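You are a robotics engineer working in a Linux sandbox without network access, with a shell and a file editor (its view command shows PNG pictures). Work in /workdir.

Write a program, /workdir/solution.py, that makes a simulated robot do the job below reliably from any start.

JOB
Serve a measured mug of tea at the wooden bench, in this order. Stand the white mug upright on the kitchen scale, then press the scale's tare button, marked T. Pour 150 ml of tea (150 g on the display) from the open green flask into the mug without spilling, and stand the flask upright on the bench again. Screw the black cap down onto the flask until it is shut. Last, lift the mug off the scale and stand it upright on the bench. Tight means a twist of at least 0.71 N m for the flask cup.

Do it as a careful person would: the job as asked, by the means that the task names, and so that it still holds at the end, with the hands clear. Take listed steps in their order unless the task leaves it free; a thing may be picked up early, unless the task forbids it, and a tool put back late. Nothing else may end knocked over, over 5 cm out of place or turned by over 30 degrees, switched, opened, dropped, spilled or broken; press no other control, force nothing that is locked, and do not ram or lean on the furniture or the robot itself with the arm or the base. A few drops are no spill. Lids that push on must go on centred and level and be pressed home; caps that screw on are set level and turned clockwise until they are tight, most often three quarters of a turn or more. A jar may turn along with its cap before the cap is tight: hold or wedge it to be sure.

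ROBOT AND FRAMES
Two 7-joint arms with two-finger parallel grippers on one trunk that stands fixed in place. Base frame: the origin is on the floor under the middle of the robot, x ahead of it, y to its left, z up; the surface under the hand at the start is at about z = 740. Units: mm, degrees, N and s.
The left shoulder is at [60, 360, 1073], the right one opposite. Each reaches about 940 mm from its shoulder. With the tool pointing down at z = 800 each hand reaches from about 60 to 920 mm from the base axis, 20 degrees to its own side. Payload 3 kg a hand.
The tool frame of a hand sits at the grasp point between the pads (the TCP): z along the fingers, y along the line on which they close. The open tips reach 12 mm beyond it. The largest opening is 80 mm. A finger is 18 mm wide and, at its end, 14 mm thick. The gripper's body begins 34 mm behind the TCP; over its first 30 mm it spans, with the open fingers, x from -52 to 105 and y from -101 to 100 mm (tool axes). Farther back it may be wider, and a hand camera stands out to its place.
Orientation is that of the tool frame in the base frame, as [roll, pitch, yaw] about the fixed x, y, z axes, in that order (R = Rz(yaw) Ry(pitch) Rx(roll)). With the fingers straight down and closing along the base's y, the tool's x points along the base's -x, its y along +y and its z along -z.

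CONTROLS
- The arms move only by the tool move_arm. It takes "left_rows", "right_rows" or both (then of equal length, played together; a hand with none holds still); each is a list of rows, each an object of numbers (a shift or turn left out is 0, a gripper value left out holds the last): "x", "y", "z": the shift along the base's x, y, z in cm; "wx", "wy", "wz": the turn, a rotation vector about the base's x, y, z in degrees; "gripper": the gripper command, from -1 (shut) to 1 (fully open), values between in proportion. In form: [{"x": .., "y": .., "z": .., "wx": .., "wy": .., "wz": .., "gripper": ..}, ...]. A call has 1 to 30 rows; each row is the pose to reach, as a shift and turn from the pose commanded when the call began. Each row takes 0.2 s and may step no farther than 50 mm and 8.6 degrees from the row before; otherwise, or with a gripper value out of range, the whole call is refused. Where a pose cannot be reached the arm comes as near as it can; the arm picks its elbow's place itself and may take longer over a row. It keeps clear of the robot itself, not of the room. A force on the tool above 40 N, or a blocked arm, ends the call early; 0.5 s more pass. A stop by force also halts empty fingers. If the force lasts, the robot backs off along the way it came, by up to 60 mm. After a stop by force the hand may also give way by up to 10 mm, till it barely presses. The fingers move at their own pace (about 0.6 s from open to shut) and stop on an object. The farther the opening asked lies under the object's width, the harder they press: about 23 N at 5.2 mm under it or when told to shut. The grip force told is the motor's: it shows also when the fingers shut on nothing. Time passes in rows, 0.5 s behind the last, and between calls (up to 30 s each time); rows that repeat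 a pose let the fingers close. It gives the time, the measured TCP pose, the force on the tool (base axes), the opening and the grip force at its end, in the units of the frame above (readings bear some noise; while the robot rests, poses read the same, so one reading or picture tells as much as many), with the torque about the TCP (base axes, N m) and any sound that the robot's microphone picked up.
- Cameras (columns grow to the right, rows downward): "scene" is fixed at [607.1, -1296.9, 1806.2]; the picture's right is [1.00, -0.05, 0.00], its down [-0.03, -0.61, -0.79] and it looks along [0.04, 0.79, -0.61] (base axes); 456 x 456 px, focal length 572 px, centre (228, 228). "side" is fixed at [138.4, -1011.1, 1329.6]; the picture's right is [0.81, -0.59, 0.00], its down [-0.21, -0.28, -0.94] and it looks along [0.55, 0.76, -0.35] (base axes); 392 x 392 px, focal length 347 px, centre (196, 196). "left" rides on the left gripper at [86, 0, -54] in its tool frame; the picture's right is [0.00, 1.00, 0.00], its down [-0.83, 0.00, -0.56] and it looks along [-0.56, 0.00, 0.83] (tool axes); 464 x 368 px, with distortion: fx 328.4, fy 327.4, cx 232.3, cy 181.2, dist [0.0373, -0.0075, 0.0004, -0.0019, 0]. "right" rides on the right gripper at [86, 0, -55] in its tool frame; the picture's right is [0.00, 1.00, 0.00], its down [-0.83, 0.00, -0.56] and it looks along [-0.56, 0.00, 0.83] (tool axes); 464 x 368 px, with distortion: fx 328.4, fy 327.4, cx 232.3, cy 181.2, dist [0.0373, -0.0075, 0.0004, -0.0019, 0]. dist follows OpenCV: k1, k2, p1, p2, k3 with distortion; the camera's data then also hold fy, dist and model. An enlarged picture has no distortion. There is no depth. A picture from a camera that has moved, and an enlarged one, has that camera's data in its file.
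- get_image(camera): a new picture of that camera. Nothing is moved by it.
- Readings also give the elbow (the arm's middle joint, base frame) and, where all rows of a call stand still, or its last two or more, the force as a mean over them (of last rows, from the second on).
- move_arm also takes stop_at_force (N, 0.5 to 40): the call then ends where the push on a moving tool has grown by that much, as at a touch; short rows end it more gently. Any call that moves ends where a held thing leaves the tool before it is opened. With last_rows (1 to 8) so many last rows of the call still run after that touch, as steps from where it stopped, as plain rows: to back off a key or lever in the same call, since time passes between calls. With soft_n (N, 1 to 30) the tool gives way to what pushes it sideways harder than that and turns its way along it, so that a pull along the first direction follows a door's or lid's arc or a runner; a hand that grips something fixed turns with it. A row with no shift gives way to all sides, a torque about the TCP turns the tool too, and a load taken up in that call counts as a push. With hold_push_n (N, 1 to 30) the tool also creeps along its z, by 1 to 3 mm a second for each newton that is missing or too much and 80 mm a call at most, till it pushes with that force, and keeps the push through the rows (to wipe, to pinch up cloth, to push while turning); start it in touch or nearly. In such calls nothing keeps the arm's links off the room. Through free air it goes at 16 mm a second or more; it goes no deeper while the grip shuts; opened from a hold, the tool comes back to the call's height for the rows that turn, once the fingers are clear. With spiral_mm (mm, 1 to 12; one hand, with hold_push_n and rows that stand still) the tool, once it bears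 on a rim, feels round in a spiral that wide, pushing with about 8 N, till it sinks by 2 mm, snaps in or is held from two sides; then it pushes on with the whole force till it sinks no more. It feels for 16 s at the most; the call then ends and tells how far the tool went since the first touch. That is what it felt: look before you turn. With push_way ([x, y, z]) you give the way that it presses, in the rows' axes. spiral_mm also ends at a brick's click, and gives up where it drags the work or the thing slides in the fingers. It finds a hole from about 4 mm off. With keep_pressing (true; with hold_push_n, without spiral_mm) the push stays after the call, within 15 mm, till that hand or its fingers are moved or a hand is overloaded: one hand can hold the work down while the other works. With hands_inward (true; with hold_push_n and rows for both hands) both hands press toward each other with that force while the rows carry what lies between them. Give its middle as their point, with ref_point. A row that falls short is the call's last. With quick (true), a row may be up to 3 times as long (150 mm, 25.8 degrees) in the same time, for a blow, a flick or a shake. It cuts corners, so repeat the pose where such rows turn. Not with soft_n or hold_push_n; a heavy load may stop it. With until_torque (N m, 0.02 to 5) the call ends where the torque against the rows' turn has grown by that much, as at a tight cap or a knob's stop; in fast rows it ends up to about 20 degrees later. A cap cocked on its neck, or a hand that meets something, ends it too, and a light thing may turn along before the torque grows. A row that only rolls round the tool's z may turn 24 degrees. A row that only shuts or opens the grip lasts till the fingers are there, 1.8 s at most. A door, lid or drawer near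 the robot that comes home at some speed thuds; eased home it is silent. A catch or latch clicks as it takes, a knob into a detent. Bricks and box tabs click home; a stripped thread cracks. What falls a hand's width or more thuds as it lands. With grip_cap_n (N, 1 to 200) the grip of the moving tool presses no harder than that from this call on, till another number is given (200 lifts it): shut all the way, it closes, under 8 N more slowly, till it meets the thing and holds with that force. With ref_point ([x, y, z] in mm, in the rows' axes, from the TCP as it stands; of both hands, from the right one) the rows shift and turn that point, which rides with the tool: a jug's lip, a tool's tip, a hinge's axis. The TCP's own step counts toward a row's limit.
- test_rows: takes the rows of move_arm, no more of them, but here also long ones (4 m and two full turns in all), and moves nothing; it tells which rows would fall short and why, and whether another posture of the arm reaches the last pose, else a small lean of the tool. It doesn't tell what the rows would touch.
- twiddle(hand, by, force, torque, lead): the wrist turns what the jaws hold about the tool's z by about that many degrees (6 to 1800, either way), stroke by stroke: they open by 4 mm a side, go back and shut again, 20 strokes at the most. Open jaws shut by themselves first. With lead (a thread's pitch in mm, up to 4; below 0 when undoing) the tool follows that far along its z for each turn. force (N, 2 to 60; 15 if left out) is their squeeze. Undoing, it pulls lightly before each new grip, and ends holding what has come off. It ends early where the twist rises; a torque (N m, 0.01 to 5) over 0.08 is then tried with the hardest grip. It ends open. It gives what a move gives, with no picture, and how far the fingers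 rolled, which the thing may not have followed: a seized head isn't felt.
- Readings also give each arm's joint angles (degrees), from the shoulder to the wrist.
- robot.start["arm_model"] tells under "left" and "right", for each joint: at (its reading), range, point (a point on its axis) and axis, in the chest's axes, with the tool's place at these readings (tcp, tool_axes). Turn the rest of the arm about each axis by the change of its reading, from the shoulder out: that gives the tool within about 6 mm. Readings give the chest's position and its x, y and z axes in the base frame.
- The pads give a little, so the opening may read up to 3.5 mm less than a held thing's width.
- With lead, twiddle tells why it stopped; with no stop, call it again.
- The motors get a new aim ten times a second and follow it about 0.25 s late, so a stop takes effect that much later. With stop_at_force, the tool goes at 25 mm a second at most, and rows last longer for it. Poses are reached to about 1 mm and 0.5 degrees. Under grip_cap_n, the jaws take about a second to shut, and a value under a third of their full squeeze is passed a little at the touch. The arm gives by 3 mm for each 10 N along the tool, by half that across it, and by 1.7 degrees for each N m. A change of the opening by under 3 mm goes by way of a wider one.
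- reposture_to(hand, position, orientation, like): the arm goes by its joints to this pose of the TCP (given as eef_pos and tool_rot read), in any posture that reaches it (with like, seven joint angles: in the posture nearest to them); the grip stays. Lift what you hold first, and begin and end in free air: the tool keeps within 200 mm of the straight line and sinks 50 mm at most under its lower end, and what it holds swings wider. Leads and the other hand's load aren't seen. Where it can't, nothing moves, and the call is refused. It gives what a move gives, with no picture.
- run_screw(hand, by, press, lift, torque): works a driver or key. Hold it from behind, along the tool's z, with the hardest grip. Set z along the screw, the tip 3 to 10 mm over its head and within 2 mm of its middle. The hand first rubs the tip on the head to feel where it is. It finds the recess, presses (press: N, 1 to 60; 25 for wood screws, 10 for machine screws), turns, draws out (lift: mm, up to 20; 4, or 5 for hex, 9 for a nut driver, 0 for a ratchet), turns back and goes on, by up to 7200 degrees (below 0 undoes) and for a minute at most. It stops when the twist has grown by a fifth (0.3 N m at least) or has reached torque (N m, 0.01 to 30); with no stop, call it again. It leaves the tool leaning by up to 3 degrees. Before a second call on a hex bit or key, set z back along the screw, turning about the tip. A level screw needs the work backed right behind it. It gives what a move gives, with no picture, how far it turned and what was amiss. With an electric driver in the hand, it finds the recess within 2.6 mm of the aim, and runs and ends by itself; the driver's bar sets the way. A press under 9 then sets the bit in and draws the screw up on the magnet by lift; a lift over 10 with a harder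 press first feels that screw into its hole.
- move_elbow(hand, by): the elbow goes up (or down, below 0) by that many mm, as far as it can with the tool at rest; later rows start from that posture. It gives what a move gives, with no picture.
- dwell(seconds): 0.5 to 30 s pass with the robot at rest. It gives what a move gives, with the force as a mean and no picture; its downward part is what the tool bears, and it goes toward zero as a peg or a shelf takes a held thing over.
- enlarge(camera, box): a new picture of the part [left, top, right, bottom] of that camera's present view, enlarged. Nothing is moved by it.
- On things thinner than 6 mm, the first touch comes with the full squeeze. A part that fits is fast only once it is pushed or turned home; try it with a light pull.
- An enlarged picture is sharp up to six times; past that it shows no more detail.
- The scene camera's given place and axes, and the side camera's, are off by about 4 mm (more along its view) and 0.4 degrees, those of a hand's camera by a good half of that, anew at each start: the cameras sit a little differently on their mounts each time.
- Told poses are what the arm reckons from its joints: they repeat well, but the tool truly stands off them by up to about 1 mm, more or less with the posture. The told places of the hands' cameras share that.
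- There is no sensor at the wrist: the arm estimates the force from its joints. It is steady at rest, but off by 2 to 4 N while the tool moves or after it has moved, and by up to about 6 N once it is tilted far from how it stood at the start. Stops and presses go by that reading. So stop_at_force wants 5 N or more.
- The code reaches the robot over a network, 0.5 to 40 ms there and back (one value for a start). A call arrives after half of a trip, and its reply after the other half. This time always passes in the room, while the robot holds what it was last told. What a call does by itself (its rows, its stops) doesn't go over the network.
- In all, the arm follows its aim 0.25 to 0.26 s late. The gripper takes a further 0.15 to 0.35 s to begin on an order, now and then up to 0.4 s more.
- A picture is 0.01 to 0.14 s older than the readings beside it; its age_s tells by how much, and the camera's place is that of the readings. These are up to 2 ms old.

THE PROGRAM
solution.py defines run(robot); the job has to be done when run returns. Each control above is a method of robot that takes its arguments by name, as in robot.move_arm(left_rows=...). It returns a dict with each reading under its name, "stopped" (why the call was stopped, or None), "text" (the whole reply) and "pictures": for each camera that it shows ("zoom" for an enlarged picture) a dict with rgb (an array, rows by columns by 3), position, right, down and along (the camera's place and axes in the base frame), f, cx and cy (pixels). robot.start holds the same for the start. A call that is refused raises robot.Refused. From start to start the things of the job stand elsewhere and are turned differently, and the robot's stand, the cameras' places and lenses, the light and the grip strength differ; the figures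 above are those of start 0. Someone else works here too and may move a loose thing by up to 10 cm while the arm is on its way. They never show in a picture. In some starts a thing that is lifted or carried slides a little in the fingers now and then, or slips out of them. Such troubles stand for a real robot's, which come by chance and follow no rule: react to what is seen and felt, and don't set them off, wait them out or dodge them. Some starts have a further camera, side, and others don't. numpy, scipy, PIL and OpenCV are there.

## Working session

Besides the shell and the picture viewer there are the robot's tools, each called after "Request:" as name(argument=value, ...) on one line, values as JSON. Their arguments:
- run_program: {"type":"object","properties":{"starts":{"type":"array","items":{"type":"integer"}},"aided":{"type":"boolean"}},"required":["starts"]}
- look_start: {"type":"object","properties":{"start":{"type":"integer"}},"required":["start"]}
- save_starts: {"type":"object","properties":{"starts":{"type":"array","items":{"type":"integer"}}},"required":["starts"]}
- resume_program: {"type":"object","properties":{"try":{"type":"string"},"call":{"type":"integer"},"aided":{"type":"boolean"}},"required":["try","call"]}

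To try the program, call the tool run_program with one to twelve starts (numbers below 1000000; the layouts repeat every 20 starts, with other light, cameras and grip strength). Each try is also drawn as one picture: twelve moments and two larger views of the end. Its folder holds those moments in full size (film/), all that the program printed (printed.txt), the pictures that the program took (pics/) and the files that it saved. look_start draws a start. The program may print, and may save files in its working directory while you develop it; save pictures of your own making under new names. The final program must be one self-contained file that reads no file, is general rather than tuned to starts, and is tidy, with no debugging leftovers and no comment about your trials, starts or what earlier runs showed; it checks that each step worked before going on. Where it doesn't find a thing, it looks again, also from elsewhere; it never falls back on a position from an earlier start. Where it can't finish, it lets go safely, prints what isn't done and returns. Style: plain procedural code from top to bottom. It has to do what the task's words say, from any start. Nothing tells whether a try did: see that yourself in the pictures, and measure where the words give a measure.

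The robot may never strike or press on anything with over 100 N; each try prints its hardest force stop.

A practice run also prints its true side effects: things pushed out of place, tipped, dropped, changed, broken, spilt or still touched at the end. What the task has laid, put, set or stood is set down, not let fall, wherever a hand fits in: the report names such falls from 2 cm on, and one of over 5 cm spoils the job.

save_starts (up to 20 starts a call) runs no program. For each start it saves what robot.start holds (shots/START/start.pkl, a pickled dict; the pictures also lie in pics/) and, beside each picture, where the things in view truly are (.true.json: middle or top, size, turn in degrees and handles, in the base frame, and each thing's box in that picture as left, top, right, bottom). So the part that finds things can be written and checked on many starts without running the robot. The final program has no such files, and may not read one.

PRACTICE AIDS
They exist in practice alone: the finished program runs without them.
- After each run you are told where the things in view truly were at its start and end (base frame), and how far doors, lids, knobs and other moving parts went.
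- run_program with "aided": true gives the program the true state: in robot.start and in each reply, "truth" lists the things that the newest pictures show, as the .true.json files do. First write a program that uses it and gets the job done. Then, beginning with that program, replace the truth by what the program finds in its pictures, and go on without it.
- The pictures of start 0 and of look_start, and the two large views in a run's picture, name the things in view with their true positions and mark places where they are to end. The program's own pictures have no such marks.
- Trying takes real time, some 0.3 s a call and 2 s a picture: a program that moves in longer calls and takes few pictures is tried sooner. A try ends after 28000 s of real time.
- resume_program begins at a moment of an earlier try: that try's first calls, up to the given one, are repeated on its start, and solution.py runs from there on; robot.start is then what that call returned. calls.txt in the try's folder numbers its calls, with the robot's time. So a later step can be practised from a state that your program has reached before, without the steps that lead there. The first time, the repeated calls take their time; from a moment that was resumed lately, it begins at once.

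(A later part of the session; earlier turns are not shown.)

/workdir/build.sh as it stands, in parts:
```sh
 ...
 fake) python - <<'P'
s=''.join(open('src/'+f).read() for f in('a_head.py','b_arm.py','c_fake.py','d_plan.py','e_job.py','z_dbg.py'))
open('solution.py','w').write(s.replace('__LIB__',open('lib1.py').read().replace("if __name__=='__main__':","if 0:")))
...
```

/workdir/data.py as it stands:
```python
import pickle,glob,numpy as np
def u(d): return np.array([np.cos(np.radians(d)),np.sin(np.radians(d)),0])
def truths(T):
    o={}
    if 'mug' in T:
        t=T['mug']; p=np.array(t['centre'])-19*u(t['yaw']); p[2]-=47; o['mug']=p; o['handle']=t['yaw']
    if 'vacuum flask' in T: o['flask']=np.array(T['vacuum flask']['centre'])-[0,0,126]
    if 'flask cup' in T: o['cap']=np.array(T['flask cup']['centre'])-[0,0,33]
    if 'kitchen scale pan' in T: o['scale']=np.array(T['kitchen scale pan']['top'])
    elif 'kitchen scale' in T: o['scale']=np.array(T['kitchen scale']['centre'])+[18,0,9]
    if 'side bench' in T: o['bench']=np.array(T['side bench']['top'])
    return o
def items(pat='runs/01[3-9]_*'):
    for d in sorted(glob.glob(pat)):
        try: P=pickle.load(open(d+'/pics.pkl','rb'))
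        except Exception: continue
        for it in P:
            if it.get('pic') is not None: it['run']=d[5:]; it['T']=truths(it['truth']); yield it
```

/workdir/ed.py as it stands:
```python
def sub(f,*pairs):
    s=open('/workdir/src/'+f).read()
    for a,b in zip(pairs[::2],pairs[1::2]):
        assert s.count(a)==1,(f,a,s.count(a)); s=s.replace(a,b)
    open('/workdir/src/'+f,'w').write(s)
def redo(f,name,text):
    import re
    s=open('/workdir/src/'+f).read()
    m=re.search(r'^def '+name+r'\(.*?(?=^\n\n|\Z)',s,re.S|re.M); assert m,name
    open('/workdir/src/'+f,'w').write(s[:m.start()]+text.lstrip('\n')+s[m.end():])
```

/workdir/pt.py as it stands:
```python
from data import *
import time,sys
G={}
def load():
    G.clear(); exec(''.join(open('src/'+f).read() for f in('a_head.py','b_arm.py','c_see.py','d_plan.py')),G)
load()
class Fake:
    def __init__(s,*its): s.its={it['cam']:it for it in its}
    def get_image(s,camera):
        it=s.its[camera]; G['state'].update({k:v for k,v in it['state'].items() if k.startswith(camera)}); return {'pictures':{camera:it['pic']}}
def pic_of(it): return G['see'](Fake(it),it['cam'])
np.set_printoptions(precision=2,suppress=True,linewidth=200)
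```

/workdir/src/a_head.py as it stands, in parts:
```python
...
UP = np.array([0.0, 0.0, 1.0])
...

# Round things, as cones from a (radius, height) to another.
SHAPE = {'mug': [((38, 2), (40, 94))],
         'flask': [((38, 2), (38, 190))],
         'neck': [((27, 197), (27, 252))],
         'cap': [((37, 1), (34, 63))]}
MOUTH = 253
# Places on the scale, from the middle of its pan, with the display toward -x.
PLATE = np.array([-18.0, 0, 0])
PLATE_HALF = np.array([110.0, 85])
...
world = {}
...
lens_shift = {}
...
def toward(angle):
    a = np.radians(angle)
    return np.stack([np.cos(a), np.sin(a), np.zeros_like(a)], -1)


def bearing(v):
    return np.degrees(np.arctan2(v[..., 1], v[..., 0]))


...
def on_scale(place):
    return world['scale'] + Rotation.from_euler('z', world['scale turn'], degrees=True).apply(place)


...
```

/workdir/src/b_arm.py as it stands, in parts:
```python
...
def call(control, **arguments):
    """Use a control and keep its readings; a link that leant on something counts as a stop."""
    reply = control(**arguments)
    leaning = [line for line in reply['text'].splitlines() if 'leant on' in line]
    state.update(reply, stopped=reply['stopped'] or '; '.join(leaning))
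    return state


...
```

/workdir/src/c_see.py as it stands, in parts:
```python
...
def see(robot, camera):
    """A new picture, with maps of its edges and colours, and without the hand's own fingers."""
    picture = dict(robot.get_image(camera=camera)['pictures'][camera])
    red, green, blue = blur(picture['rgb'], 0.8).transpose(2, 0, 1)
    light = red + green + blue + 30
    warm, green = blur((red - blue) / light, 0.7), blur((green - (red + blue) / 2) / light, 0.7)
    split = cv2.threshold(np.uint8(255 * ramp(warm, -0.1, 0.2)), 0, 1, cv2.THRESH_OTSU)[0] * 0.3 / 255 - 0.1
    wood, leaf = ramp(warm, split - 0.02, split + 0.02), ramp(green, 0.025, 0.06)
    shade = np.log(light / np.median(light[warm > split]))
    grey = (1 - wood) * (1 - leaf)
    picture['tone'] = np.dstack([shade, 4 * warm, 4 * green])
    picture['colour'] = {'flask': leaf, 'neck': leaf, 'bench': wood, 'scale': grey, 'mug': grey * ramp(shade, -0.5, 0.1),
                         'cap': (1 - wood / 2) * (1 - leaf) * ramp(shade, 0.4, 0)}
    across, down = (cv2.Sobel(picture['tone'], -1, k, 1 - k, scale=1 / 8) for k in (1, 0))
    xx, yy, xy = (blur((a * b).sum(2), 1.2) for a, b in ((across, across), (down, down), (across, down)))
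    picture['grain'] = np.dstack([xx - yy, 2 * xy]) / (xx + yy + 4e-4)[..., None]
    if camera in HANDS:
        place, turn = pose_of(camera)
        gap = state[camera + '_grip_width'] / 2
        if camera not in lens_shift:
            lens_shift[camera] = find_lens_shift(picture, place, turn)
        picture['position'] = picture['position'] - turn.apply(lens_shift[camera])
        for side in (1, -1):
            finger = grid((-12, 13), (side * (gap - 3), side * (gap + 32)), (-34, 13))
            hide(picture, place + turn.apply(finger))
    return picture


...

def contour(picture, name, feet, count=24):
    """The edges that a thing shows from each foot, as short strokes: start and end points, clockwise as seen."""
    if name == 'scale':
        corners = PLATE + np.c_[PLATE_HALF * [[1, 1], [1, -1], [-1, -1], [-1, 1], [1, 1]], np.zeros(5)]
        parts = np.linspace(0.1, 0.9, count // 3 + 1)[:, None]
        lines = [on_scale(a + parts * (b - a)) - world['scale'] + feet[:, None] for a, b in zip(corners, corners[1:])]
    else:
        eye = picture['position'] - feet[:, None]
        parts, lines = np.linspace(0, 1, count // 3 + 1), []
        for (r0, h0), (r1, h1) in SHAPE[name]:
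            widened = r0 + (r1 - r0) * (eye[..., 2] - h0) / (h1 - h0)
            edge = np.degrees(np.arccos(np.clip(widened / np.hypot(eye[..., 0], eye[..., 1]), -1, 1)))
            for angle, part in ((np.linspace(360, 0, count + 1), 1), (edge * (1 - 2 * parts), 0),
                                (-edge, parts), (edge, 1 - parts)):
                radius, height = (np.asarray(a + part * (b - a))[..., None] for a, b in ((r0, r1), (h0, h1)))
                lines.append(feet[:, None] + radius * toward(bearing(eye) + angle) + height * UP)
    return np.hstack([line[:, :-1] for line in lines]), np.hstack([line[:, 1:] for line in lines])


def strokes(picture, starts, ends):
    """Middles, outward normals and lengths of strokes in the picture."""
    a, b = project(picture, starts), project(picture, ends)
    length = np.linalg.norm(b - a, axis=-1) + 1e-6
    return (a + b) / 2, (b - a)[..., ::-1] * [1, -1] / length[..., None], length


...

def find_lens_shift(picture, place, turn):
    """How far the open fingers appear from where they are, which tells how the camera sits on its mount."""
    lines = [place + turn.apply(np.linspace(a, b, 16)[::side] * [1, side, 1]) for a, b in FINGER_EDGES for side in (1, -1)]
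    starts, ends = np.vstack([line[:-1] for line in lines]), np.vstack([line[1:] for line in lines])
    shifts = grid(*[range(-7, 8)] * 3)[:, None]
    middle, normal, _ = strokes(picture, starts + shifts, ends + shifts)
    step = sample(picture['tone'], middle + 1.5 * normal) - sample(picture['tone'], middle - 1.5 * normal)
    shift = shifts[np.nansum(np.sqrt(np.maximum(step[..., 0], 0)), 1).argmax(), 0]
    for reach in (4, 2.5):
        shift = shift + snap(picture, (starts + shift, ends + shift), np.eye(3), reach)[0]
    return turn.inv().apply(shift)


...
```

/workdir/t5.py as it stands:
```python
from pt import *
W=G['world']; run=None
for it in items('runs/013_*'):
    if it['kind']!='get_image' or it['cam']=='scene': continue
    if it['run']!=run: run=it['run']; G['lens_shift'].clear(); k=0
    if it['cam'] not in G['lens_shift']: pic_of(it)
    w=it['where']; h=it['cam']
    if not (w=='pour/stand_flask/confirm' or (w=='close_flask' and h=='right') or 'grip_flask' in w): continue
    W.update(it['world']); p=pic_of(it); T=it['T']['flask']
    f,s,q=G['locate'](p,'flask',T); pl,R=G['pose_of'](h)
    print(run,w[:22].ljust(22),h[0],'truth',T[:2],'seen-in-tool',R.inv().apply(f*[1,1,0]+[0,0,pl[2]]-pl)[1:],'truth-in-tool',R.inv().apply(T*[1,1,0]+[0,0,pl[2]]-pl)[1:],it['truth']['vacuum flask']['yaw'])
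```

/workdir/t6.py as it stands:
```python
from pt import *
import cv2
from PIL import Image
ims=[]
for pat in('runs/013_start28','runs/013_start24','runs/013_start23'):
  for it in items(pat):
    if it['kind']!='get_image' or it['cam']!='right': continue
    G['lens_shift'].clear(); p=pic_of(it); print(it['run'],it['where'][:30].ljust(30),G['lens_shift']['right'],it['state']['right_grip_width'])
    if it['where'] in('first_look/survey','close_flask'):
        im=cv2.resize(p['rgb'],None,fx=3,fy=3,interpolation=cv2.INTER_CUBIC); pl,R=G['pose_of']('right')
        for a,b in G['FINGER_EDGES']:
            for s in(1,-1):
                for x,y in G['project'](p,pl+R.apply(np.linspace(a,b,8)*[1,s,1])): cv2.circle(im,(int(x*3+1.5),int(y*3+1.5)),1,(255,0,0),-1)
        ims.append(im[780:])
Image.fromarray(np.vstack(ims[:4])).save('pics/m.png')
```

```bash
cd /workdir
python - <<'P'
from ed import *
sub('c_see.py',"""        if camera not in lens_shift:
            lens_shift[camera] = find_lens_shift(picture, place, turn)
        picture['position'] = picture['position'] - turn.apply(lens_shift[camera])
""","""        if camera not in mounts:
            mounts[camera] = find_mount(picture, place, turn)
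        picture['position'] = place + turn.apply(mounts[camera])
""","def find_lens_shift","def find_mount",'"""How far the open fingers appear from where they are, which tells how the camera sits on its mount."""','"""The true place of a hand\'s camera in the tool frame, from where the open fingers appear."""',
"return turn.inv().apply(shift)","return turn.inv().apply(picture['position'] - shift - place)",
"dict(robot.get_image(camera=camera)['pictures'][camera])","dict(call(robot.get_image, camera=camera)['pictures'][camera])")
sub('a_head.py','lens_shift','mounts')
sub('z_dbg.py','lens_shift','mounts')
P
sed -i 's/lens_shift/mounts/g' t4.py t5.py t6.py
sed -i "s/return {'pictures':{camera:it\['pic'\]}}/return {'pictures':{camera:it['pic']},'text':'','stopped':None}/" pt.py
python t4.py 'runs/013_*' mug neck cap
```

```text
013_start21 0 mug_on_scale/carry_mug/confirm [0.12 0.98 0.6  0.86 0.22 0.37] [ 85.92   2.01 -56.29]
013_start21 1 mug_on_scale/carry_mug/confirm [0.64 0.46 0.6  0.74 0.16 0.31] [ 85.92   2.01 -56.29]
013_start21 2 pour/confirm [1.86 0.26 0.61 0.64 0.09 0.36] [ 85.92   2.01 -56.29]
013_start21 0 close_flask/confirm [0.01 0.95 0.54 0.86 0.21 0.57] [ 85.01  -0.73 -57.11]
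013_start21 0 close_flask/confirm [-1.    0.74  0.58  0.65  0.14  0.24] [ 85.01  -0.73 -57.11]
013_start21 3 mug_on_bench/carry_mug/confirm [0.33 0.68 0.65 0.73 0.16 0.33] [ 85.92   2.01 -56.29]
013_start21 4 mug_on_bench/carry_mug/confirm [0.44 0.64 0.61 0.75 0.21 0.33] [ 85.92   2.01 -56.29]
013_start22 5 mug_on_scale/carry_mug/confirm [-0.   -1.37  0.74  0.64  0.08  0.24] [ 86.73  -1.31 -54.95]
013_start22 6 mug_on_scale/carry_mug/confirm [ 1.89 -0.24  0.75  0.57  0.09  0.28] [ 86.73  -1.31 -54.95]
013_start22 7 mug_on_scale/carry_mug/confirm [ 1.16 -0.58  0.72  0.74  0.17  0.32] [ 86.73  -1.31 -54.95]
013_start22 8 pour/confirm [ 5.53 -0.56  0.62  0.87  0.14  0.35] [ 86.73  -1.31 -54.95]
013_start22 1 close_flask/confirm [1.29 1.36 0.52 0.74 0.27 0.59] [ 85.9   -2.77 -53.53]
013_start22 1 close_flask/confirm [-0.39  0.73  0.61  0.75  0.13  0.24] [ 85.9   -2.77 -53.53]
013_start22 9 mug_on_bench/carry_mug/confirm [ 1.46 -0.05  0.71  0.72  0.16  0.3 ] [ 86.73  -1.31 -54.95]
013_start22 10 mug_on_bench/carry_mug/confirm [-0.16 -1.1   0.72  0.77  0.12  0.31] [ 86.73  -1.31 -54.95]
013_start23 11 mug_on_scale/carry_mug/confirm [ 5.12 -0.46  0.63  0.65  0.22  0.35] [ 85.53  -1.98 -56.6 ]
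013_start23 12 mug_on_scale/carry_mug/confirm [ 1.75 -0.7   0.49  0.62  0.16  0.35] [ 85.53  -1.98 -56.6 ]
013_start23 13 pour/confirm [ 4.88 -1.65  0.62  0.7   0.13  0.44] [ 85.53  -1.98 -56.6 ]
013_start23 2 close_flask/confirm [-0.57  0.08  0.52  0.85  0.35  0.63] [ 88.66   2.03 -60.02]
013_start23 2 close_flask/confirm [-1.06  0.23  0.63  0.88  0.14  0.29] [ 88.66   2.03 -60.02]
013_start23 14 mug_on_bench/carry_mug/confirm [ 0.48 -1.78  0.61  0.8   0.11  0.35] [ 85.53  -1.98 -56.6 ]
013_start23 15 mug_on_bench/carry_mug/confirm [ 0.75 -2.33  0.67  0.58  0.2   0.35] [ 85.53  -1.98 -56.6 ]
013_start24 16 mug_on_scale/carry_mug/confirm [-0.56  1.    0.58  0.76  0.14  0.38] [ 83.86  -1.82 -50.5 ]
013_start24 17 mug_on_scale/carry_mug/confirm [-0.86  1.05  0.62  0.63  0.2   0.31] [ 83.86  -1.82 -50.5 ]
013_start24 18 pour/confirm [4.51 1.57 0.62 0.77 0.1  0.38] [ 83.86  -1.82 -50.5 ]
013_start24 3 close_flask/confirm [1.13 1.62 0.5  0.72 0.23 0.6 ] [ 85.55  -1.12 -52.83]
013_start24 3 close_flask/confirm [-0.29  1.04  0.61  0.82  0.12  0.24] [ 85.55  -1.12 -52.83]
013_start24 19 mug_on_bench/carry_mug/confirm [-0.35  1.39  0.66  0.7   0.22  0.35] [ 83.86  -1.82 -50.5 ]
013_start24 20 mug_on_bench/carry_mug/confirm [0.09 1.22 0.67 0.55 0.15 0.33] [ 83.86  -1.82 -50.5 ]
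013_start27 21 mug_on_scale/carry_mug/confirm [1.21 1.4  0.71 0.83 0.1  0.29] [ 88.39  -1.72 -53.93]
013_start27 22 mug_on_scale/carry_mug/confirm [0.9  1.62 0.7  0.87 0.16 0.23] [ 88.39  -1.72 -53.93]
013_start27 23 pour/confirm [3.39 1.74 0.58 0.73 0.12 0.41] [ 88.39  -1.72 -53.93]
013_start27 4 close_flask/confirm [0.53 1.34 0.52 0.72 0.33 0.53] [ 86.45  -1.02 -58.29]
013_start27 4 close_flask/confirm [-1.12 -0.24  0.58  0.82  0.13  0.34] [ 86.45  -1.02 -58.29]
013_start27 24 mug_on_bench/carry_mug/confirm [0.63 1.48 0.73 0.89 0.18 0.33] [ 88.39  -1.72 -53.93]
013_start27 25 mug_on_bench/carry_mug/confirm [0.58 1.59 0.72 0.82 0.12 0.26] [ 88.39  -1.72 -53.93]
013_start28 26 mug_on_scale/carry_mug/confirm [ 1.38 -0.27  0.78  0.55  0.1   0.26] [ 86.62   1.13 -56.46]
013_start28 27 mug_on_scale/carry_mug/confirm [ 1.62 -0.14  0.71  0.75  0.16  0.23] [ 86.62   1.13 -56.46]
013_start28 28 pour/confirm [4.4  1.62 0.63 0.73 0.1  0.34] [ 86.62   1.13 -56.46]
013_start28 5 close_flask/confirm [-0.4   0.87  0.59  0.76  0.3   0.54] [ 88.96  -1.29 -57.35]
013_start28 5 close_flask/confirm [-1.87  0.19  0.61  0.67  0.14  0.24] [ 88.96  -1.29 -57.35]
013_start28 29 mug_on_bench/carry_mug/confirm [1.46 0.32 0.68 0.83 0.19 0.24] [ 86.62   1.13 -56.46]
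013_start28 30 mug_on_bench/carry_mug/confirm [1.7  0.42 0.7  0.7  0.08 0.26] [ 86.62   1.13 -56.46]
('mug_on_scale/carry_mug/confirm', 'mug') 13
  mean [1.11 0.21 0.66 0.71 0.15 0.3 ] sd [1.43 0.89] 
  min [-0.86 -1.37  0.49  0.55  0.08  0.23] max [5.12 1.62 0.78 0.87 0.22 0.38]
('tare/confirm', 'scale') 6
  mean [-1.63  0.51  0.68  0.88  0.37  0.67] sd [0.4  0.96] 
  min [-2.23 -0.53  0.66  0.87  0.32  0.61] max [-1.24  2.4   0.71  0.89  0.42  0.73]
('pour/grip_flask/confirm', 'flask') 12
  mean [-0.01  0.07  0.31  0.65  0.12  0.44] sd [0.59 0.32] 
  min [-0.88 -0.58  0.22  0.59  0.1   0.36] max [0.83 0.52 0.41 0.69 0.14 0.52]
('pour/confirm', 'mug') 6
  mean [4.1  0.5  0.61 0.74 0.11 0.38] sd [1.19 1.28] 
  min [ 1.86 -1.65  0.58  0.64  0.09  0.34] max [5.53 1.74 0.63 0.87 0.14 0.44]
('pour/stand_flask/confirm', 'flask') 6
  mean [ 0.1  -0.04  0.32  0.64  0.13  0.46] sd [0.34 0.26] 
  min [-0.53 -0.46  0.29  0.62  0.12  0.4 ] max [0.44 0.28 0.36 0.67 0.14 0.56]
('close_flask/grip_flask/confirm', 'flask') 12
  mean [-0.07  0.37  0.42  0.96  0.21  0.68] sd [0.56 0.33] 
  min [-0.84 -0.11  0.33  0.93  0.16  0.57] max [1.18 0.97 0.5  0.98 0.24 0.75]
('close_flask/confirm', 'neck') 6
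  mean [0.33 1.04 0.53 0.77 0.28 0.57] sd [0.71 0.5 ] 
  min [-0.57  0.08  0.5   0.72  0.21  0.53] max [1.29 1.62 0.59 0.86 0.35 0.63]
('close_flask/confirm', 'cap') 6
  mean [-0.96  0.45  0.6   0.77  0.13  0.26] sd [0.52 0.43] 
  min [-1.87 -0.24  0.58  0.65  0.12  0.24] max [-0.29  1.04  0.63  0.88  0.14  0.34]
('mug_on_bench/carry_mug/confirm', 'mug') 12
  mean [0.62 0.21 0.68 0.74 0.16 0.31] sd [0.62 1.25] 
  min [-0.35 -2.33  0.61  0.55  0.08  0.24] max [1.7  1.59 0.73 0.89 0.22 0.35]
```

```bash
cd /workdir && cat > t7.py <<'P'
from pt import *
import cv2
from PIL import Image
W=G['world']; run=None; ims={'mug':[],'neck':[],'cap':[]}
for it in items('runs/013_*'):
    if it['kind']!='get_image' or it['cam']=='scene': continue
    if it['run']!=run: run=it['run']; G['mounts'].clear(); k=0
    if it['cam'] not in G['mounts']: pic_of(it)
    w=it['where']
    n='mug' if w in('pour/confirm','mug_on_bench/carry_mug/confirm') else None
    if w=='close_flask/confirm': n=('neck','cap')[k%2]; k+=1
    if n is None: continue
    p=pic_of(it); T=it['T']['flask' if n=='neck' else n]; h,r={'mug':(94,40),'neck':(252,27),'cap':(63,34)}[n]
    b=G['bearing'](p['position']-T); R=G['Rotation'].from_euler('z',b,degrees=True); s=r*1.35/190
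    g=G['grid'](np.arange(190,-190,-1)*s,np.arange(190,-190,-1)*s,[h]); P=(T+R.apply(g)).reshape(380,380,3)
    im=np.nan_to_num(G['sample'](p['rgb'].astype(np.float32),G['project'](p,P))).astype(np.uint8)
    for rr in {'mug':(35.5,40),'neck':(23,27),'cap':(30,34)}[n]:
        for a in np.radians(np.arange(0,360,10)): cv2.circle(im,(int(190+rr/s*np.cos(a)),int(190+rr/s*np.sin(a))),1,(255,0,0),-1)
    ims[n].append(im)
Image.fromarray(np.vstack([np.hstack([ims['mug'][i] for i in(0,3,4,6,13)]),np.hstack(ims['neck'][:5]),np.hstack(ims['cap'][:5])])).save('pics/m.png')
P
python t7.py
```

```text
(no output)
```

View /workdir/pics/m.png

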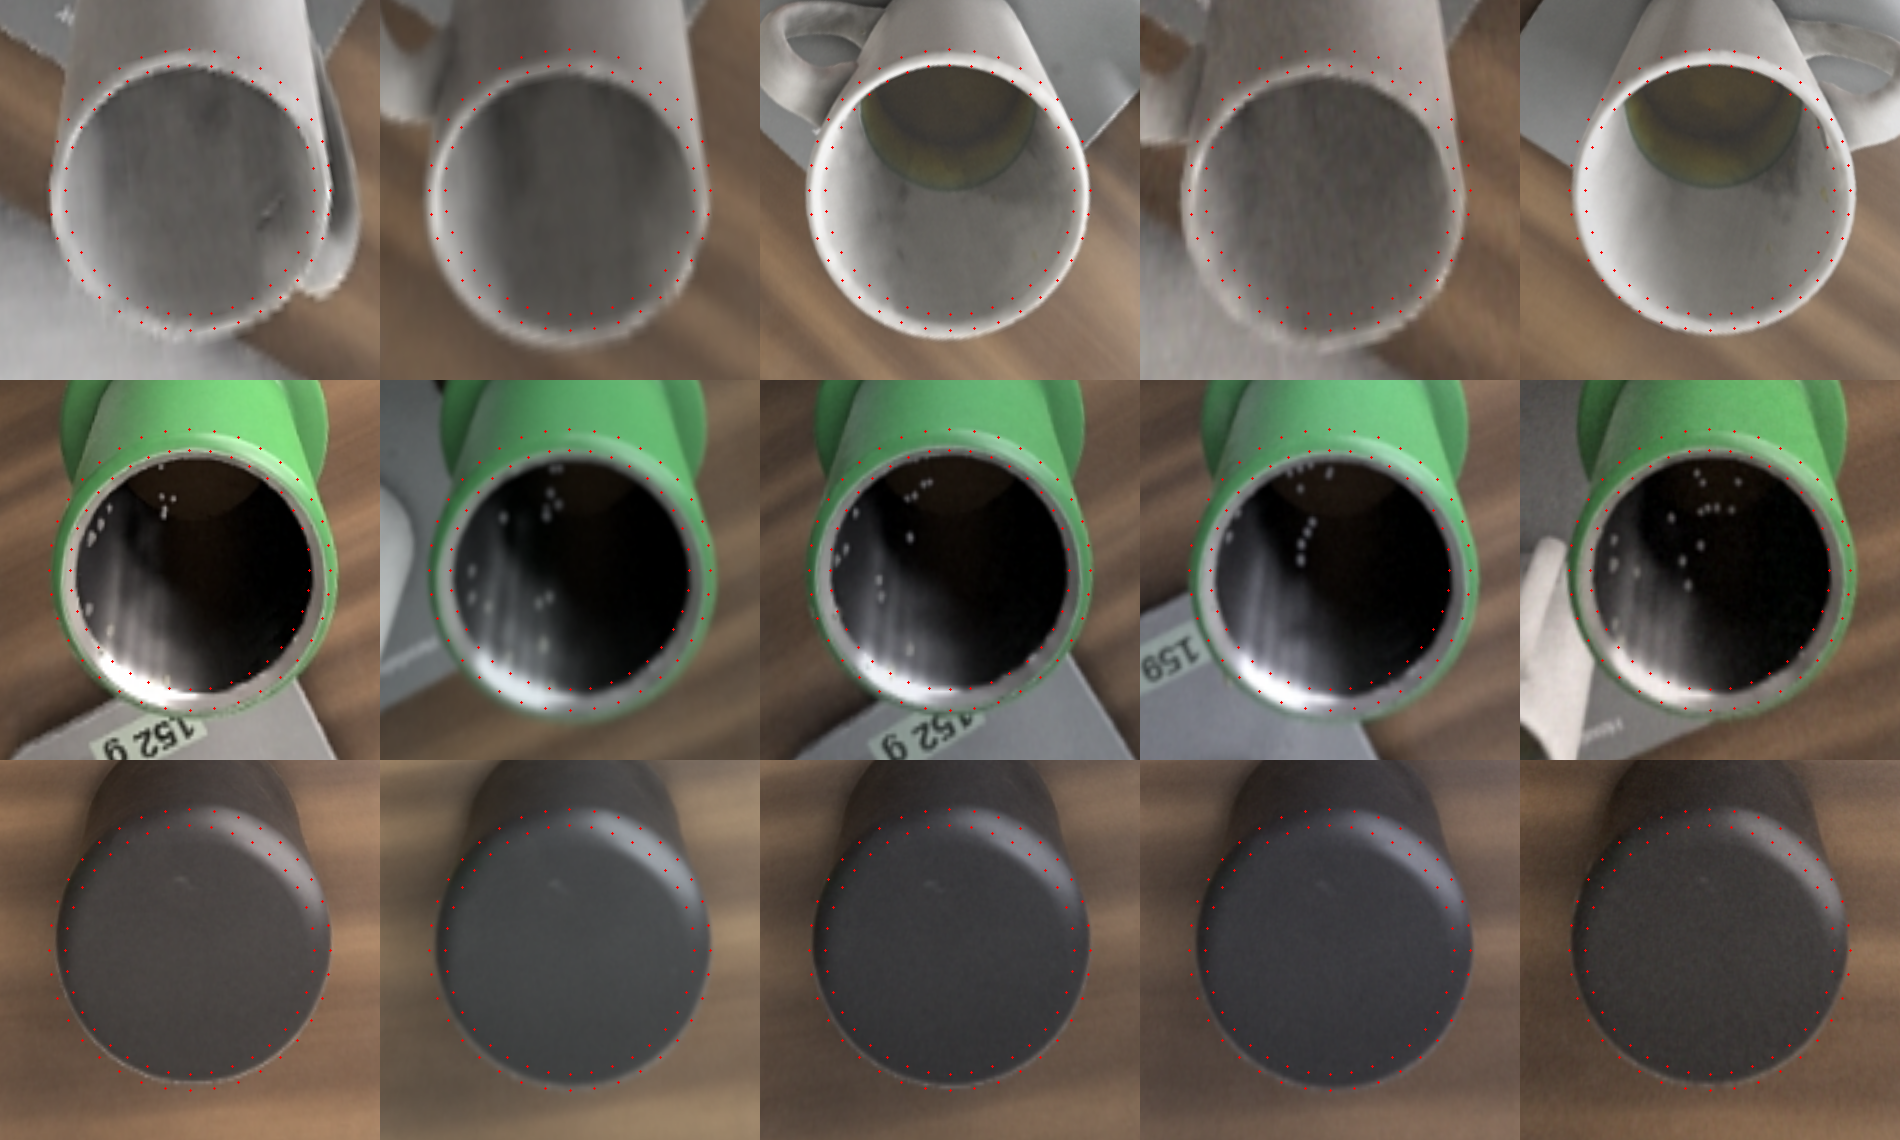

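```bash
cd /workdir && python - <<'P'
from ed import *
sub('a_head.py',"""{'mug': [((38, 2), (40, 94))],
         'flask': [((38, 2), (38, 190))],
         'neck': [((27, 197), (27, 252))],
         'cap': [((37, 1), (34, 63))]}
""","""{'mug': ((38, 2), (40, 95)), 'flask': ((38, 2), (38, 190)), 'neck': ((27, 197), (27.3, 253)),
         'cap': ((37, 1), (33.2, 63))}
BORE = {'mug': 35.7, 'neck': 23}
HANDLE = np.array([[46, 79], [56, 81], [66, 75], [72, 62], [70, 48], [62, 35], [52, 27], [45, 23]])
""","Round things, as cones from a (radius, height) to another.","Round things as cones, with (radius, height) at the foot and at the top; the mug's handle likewise.")
redo('c_see.py','contour','''
def contour(picture, name, feet, count=24):
    """The edges that a thing shows from each foot, as the starts and ends of short strokes."""
    parts = np.linspace(0, 1, count // 3 + 1)
    if name == 'scale':
        corners = on_scale(PLATE + np.c_[PLATE_HALF * [[1, 1], [1, -1], [-1, -1], [-1, 1], [1, 1]], np.zeros(5)])
        lines = [a + np.outer(0.1 + 0.8 * parts, b - a) - world['scale'] for a, b in zip(corners, corners[1:])]
    else:
        (r0, h0), (r1, h1) = SHAPE[name]
        eye = picture['position'] - feet[:, None]
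        widened = r0 + (r1 - r0) * (eye[..., 2] - h0) / (h1 - h0)
        edge = np.degrees(np.arccos(np.clip(widened / np.hypot(eye[..., 0], eye[..., 1]), -1, 1)))
        ring, radii, heights = np.linspace(0, 360, count + 1), r0 + (r1 - r0) * parts, h0 + (h1 - h0) * parts
        lines = [(-ring, r1, h1), (edge * (1 - 2 * parts), r0, h0), (-edge, radii, heights),
                 (edge, radii[::-1], heights[::-1])] + ([(ring, BORE[name], h1)] if name in BORE else [])
        lines = [toward(bearing(eye) + angle) * np.c_[radius] + np.c_[height] * UP for angle, radius, height in lines]
    lines = [feet[:, None] + line for line in lines]
    return np.hstack([line[:, :-1] for line in lines]), np.hstack([line[:, 1:] for line in lines])
''')
P
python t4.py 'runs/013_*'
```

```text
('mug_on_scale/carry_mug/confirm', 'mug') 13
  mean [0.02 0.08 0.63 0.75 0.14 0.27] sd [0.62 1.07] 
  min [-1.33 -1.92  0.55  0.66  0.08  0.2 ] max [0.94 1.67 0.68 0.84 0.21 0.38]
('tare/confirm', 'scale') 6
  mean [-1.63  0.51  0.68  0.88  0.37  0.67] sd [0.4  0.96] 
  min [-2.23 -0.53  0.66  0.87  0.32  0.61] max [-1.24  2.4   0.71  0.89  0.42  0.73]
('pour/grip_flask/confirm', 'flask') 12
  mean [-0.01  0.07  0.31  0.65  0.12  0.44] sd [0.59 0.32] 
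  min [-0.88 -0.58  0.22  0.59  0.1   0.36] max [0.83 0.52 0.41 0.69 0.14 0.52]
('pour/confirm', 'mug') 6
  mean [2.09 0.31 0.64 0.69 0.1  0.34] sd [0.9  1.29] 
  min [ 0.42 -1.85  0.61  0.63  0.09  0.31] max [3.14 1.69 0.65 0.74 0.13 0.37]
('pour/stand_flask/confirm', 'flask') 6
  mean [ 0.1  -0.04  0.32  0.64  0.13  0.46] sd [0.34 0.26] 
  min [-0.53 -0.46  0.29  0.62  0.12  0.4 ] max [0.44 0.28 0.36 0.67 0.14 0.56]
('close_flask/grip_flask/confirm', 'flask') 12
  mean [-0.07  0.37  0.42  0.96  0.21  0.68] sd [0.56 0.33] 
  min [-0.84 -0.11  0.33  0.93  0.16  0.57] max [1.18 0.97 0.5  0.98 0.24 0.75]
('close_flask/confirm', 'neck') 6
  mean [-0.19  0.55  0.45  0.72  0.16  0.44] sd [0.47 0.36] 
  min [-0.85 -0.07  0.43  0.66  0.13  0.38] max [0.38 1.02 0.47 0.78 0.2  0.5 ]
('close_flask/confirm', 'cap') 6
  mean [-1.53  0.49  0.59  0.85  0.13  0.26] sd [0.76 0.42] 
  min [-2.91 -0.14  0.56  0.78  0.12  0.23] max [-0.53  1.08  0.61  0.91  0.14  0.28]
('mug_on_bench/carry_mug/confirm', 'mug') 12
  mean [-0.12  0.15  0.64  0.76  0.14  0.26] sd [0.6  1.12] 
  min [-0.93 -2.08  0.6   0.66  0.08  0.19] max [1.05 1.29 0.68 0.85 0.25 0.35]
```

```bash
cd /workdir && cat > t8.py <<'P'
from pt import *
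import cv2
from PIL import Image
W=G['world']; run=None; ims=[]
if len(sys.argv)>1: G['SHAPE']['cap']=eval(sys.argv[1])
out=[]
for it in items('runs/013_*'):
    if it['kind']!='get_image' or it['cam']!='left': continue
    if it['run']!=run: run=it['run']; G['mounts'].clear(); k=0; j=0
    if it['cam'] not in G['mounts']: pic_of(it)
    w=it['where']
    if w=='close_flask/confirm':
        j+=1
        if j==1: continue
    elif w!='close_flask': continue
    k+=1
    if k>3 or 'cap' not in it['T']: continue
    p=pic_of(it); T=it['T']['cap']; pl,R=G['pose_of']('left')
    f,s,q=G['locate'](p,'cap',T,np.eye(3) if k>1 else np.eye(3)[:2]); print(run,k,'seen',R.inv().apply(f-pl),'err',R.inv().apply(f-T),'%.2f %.2f'%(s,q)); out.append(R.inv().apply(f-T))
    im=cv2.resize(p['rgb'],None,fx=1.4,fy=1.4); m,_,_=G['strokes'](p,*[x[0] for x in G['contour'](p,'cap',f[None],72)])
    for x,y in m: cv2.circle(im,(int(round(x*1.4+.2)),int(round(y*1.4+.2))),1,(255,0,0),-1)
    ims.append(im)
Image.fromarray(np.vstack([np.hstack(ims[:3]),np.hstack(ims[3:6])])).save('pics/m.png')
P
python t8.py
```

```text
013_start21 1 seen [  1.71   0.34 135.8 ] err [ 1.96  0.81 -0.01] 0.58 0.77
013_start21 2 seen [ 1.25 -0.16 48.17] err [ 0.75 -0.13  0.17] 0.27 0.64
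013_start21 3 seen [ 1.66 -0.11 46.84] err [ 1.    0.07 -1.06] 0.33 0.70
013_start22 1 seen [  1.59   0.41 136.6 ] err [ 0.98  0.71 -0.  ] 0.60 0.82
013_start22 2 seen [ 1.46  0.21 47.91] err [ 1.02  0.48 -0.89] 0.25 0.65
013_start22 3 seen [ 1.53  0.31 47.56] err [ 0.75  0.85 -0.64] 0.33 0.66
013_start23 1 seen [  1.46   0.45 136.1 ] err [ 1.3   0.22 -0.  ] 0.60 0.93
013_start23 2 seen [ 0.44  0.08 46.93] err [ 0.83  0.67 -1.27] 0.22 0.66
013_start23 3 seen [ 0.77  0.13 46.43] err [ 0.99  0.65 -1.07] 0.33 0.72
013_start24 1 seen [  0.3   0.9 135.9] err [0.52 1.08 0.  ] 0.60 0.90
013_start24 2 seen [-0.03 -0.49 46.73] err [ 0.31  0.61 -1.26] 0.23 0.64
013_start24 3 seen [ 0.09 -0.13 46.57] err [ 0.28  0.67 -1.43] 0.31 0.65
013_start27 1 seen [  2.22   1.   135.99] err [ 1.5  -0.17 -0.01] 0.56 0.90
013_start27 2 seen [ 0.2  -0.29 48.23] err [ 0.67 -0.82 -0.27] 0.21 0.66
013_start27 3 seen [ 0.52 -0.25 47.24] err [ 1.51 -0.21 -1.56] 0.31 0.70
013_start28 1 seen [  1.8    0.54 135.3 ] err [2.93 0.21 0.  ] 0.59 0.78
013_start28 2 seen [ 1.91 -0.06 47.53] err [ 1.41 -0.54 -0.07] 0.26 0.66
013_start28 3 seen [ 2.21 -0.24 46.64] err [ 2.22 -0.39 -1.46] 0.30 0.66
```

View /workdir/pics/m.png

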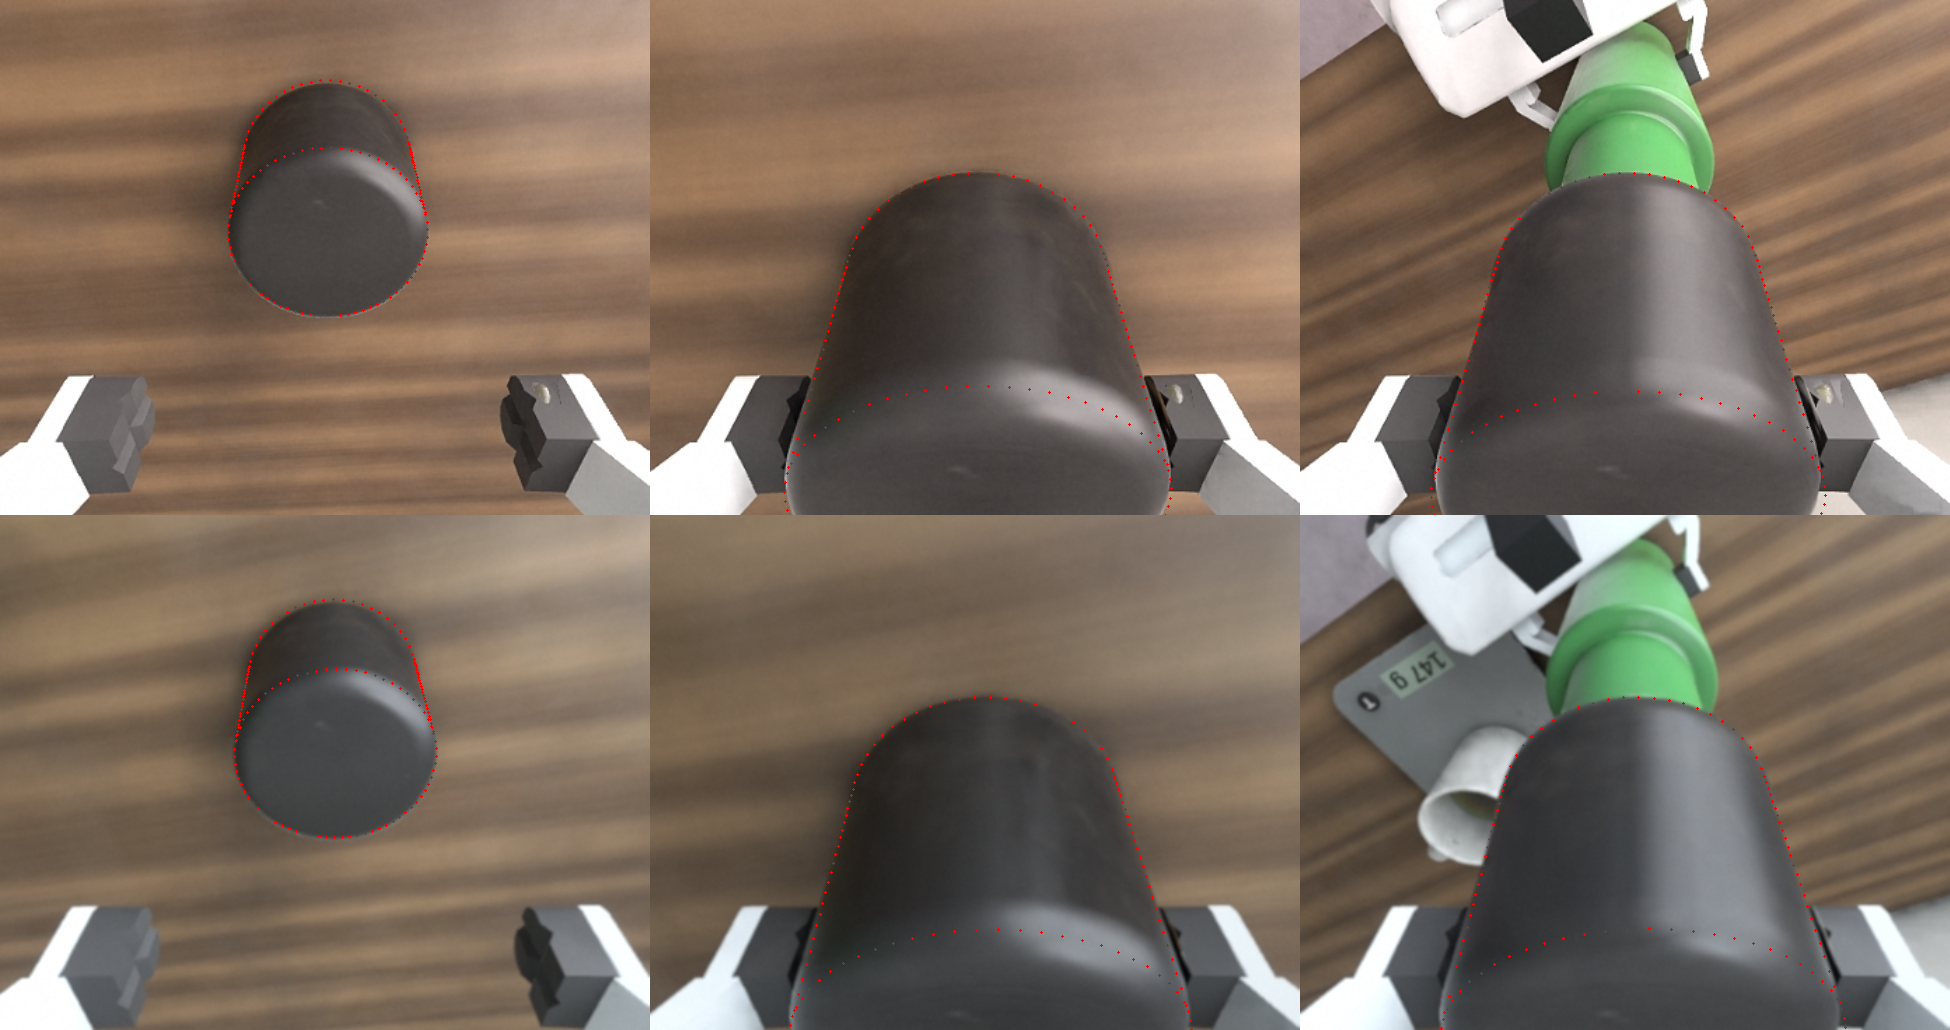

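```bash
cd /workdir && cat > t9.py <<'P'
from pt import *
W=G['world']; run=None; D=[]
for it in items('runs/013_*'):
    if it['kind']!='get_image' or it['cam']!='left': continue
    if it['run']!=run: run=it['run']; G['mounts'].clear(); k=0; j=0
    if it['cam'] not in G['mounts']: pic_of(it)
    w=it['where']
    if w=='close_flask/confirm':
        j+=1
        if j==1: continue
    elif w!='close_flask': continue
    k+=1
    if k>3 or 'cap' not in it['T']: continue
    p=pic_of(it); D.append((k,p,it['T']['cap'],G['pose_of']('left')[1]))
for sh in[((37,1),(33.2,63)),((37.3,1),(33.6,63)),((37,1),(34,62)),((37,1),(34,63)),((37.3,2),(34,62)),((37.3,1),(34,61)),((37.5,1),(34,62)),((37.5,0),(33.8,62)),((37.2,0),(34.3,61))]:
    G['SHAPE']['cap']=sh; o={1:[],2:[],3:[]}
    for k,p,T,R in D:
        f,s,q=G['locate'](p,'cap',T,np.eye(3) if k>1 else np.eye(3)[:2]); o[k].append(np.r_[R.inv().apply(f-T)[[0,2]],q])
    print(sh,*[(np.mean(o[k],0),np.std(o[k],0)[0].round(2)) for k in o])
P
python t9.py | sed 's/array//g;s/np.float64//g'
```

```text
((37, 1), (33.2, 63)) (([ 1.53, -0.  ,  0.85]), (0.77)) (([ 0.83, -0.6 ,  0.65]), (0.33)) (([ 1.13, -1.2 ,  0.68]), (0.61))
((37.3, 1), (33.6, 63)) (([ 1.53, -0.  ,  0.78]), (0.63)) (([ 0.27, -0.21,  0.64]), (0.32)) (([ 0.55, -0.7 ,  0.68]), (0.64))
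((37, 1), (34, 62)) (([ 0.77, -0.  ,  0.92]), (0.56)) (([-0.09,  1.8 ,  0.73]), (0.39)) (([ 0.63, -0.02,  0.63]), (0.47))
((37, 1), (34, 63)) (([ 0.95, -0.  ,  0.75]), (0.54)) (([-0.09,  1.81,  0.68]), (0.5)) (([ 1.06, -1.14,  0.64]), (0.68))
((37.3, 2), (34, 62)) (([ 0.71, -0.  ,  0.9 ]), (0.57)) (([-0.3 ,  2.34,  0.77]), (0.35)) (([0.26, 0.98, 0.63]), (0.58))
((37.3, 1), (34, 61)) (([0.35, 0.  , 0.95]), (0.62)) (([-0.31,  1.39,  0.76]), (0.31)) (([0.18, 0.23, 0.64]), (0.55))
((37.5, 1), (34, 62)) (([ 0.62, -0.  ,  0.89]), (0.55)) (([-0.82,  2.14,  0.72]), (0.35)) (([-0.07,  0.23,  0.64]), (0.55))
((37.5, 0), (33.8, 62)) (([ 0.9 , -0.  ,  0.81]), (0.64)) (([-0.76,  1.02,  0.65]), (0.48)) (([ 0.09, -1.17,  0.67]), (0.63))
((37.2, 0), (34.3, 61)) (([0.15, 0.  , 0.9 ]), (0.57)) (([-0.53,  1.22,  0.75]), (0.33)) (([ 0.12, -0.38,  0.63]), (0.52))
```

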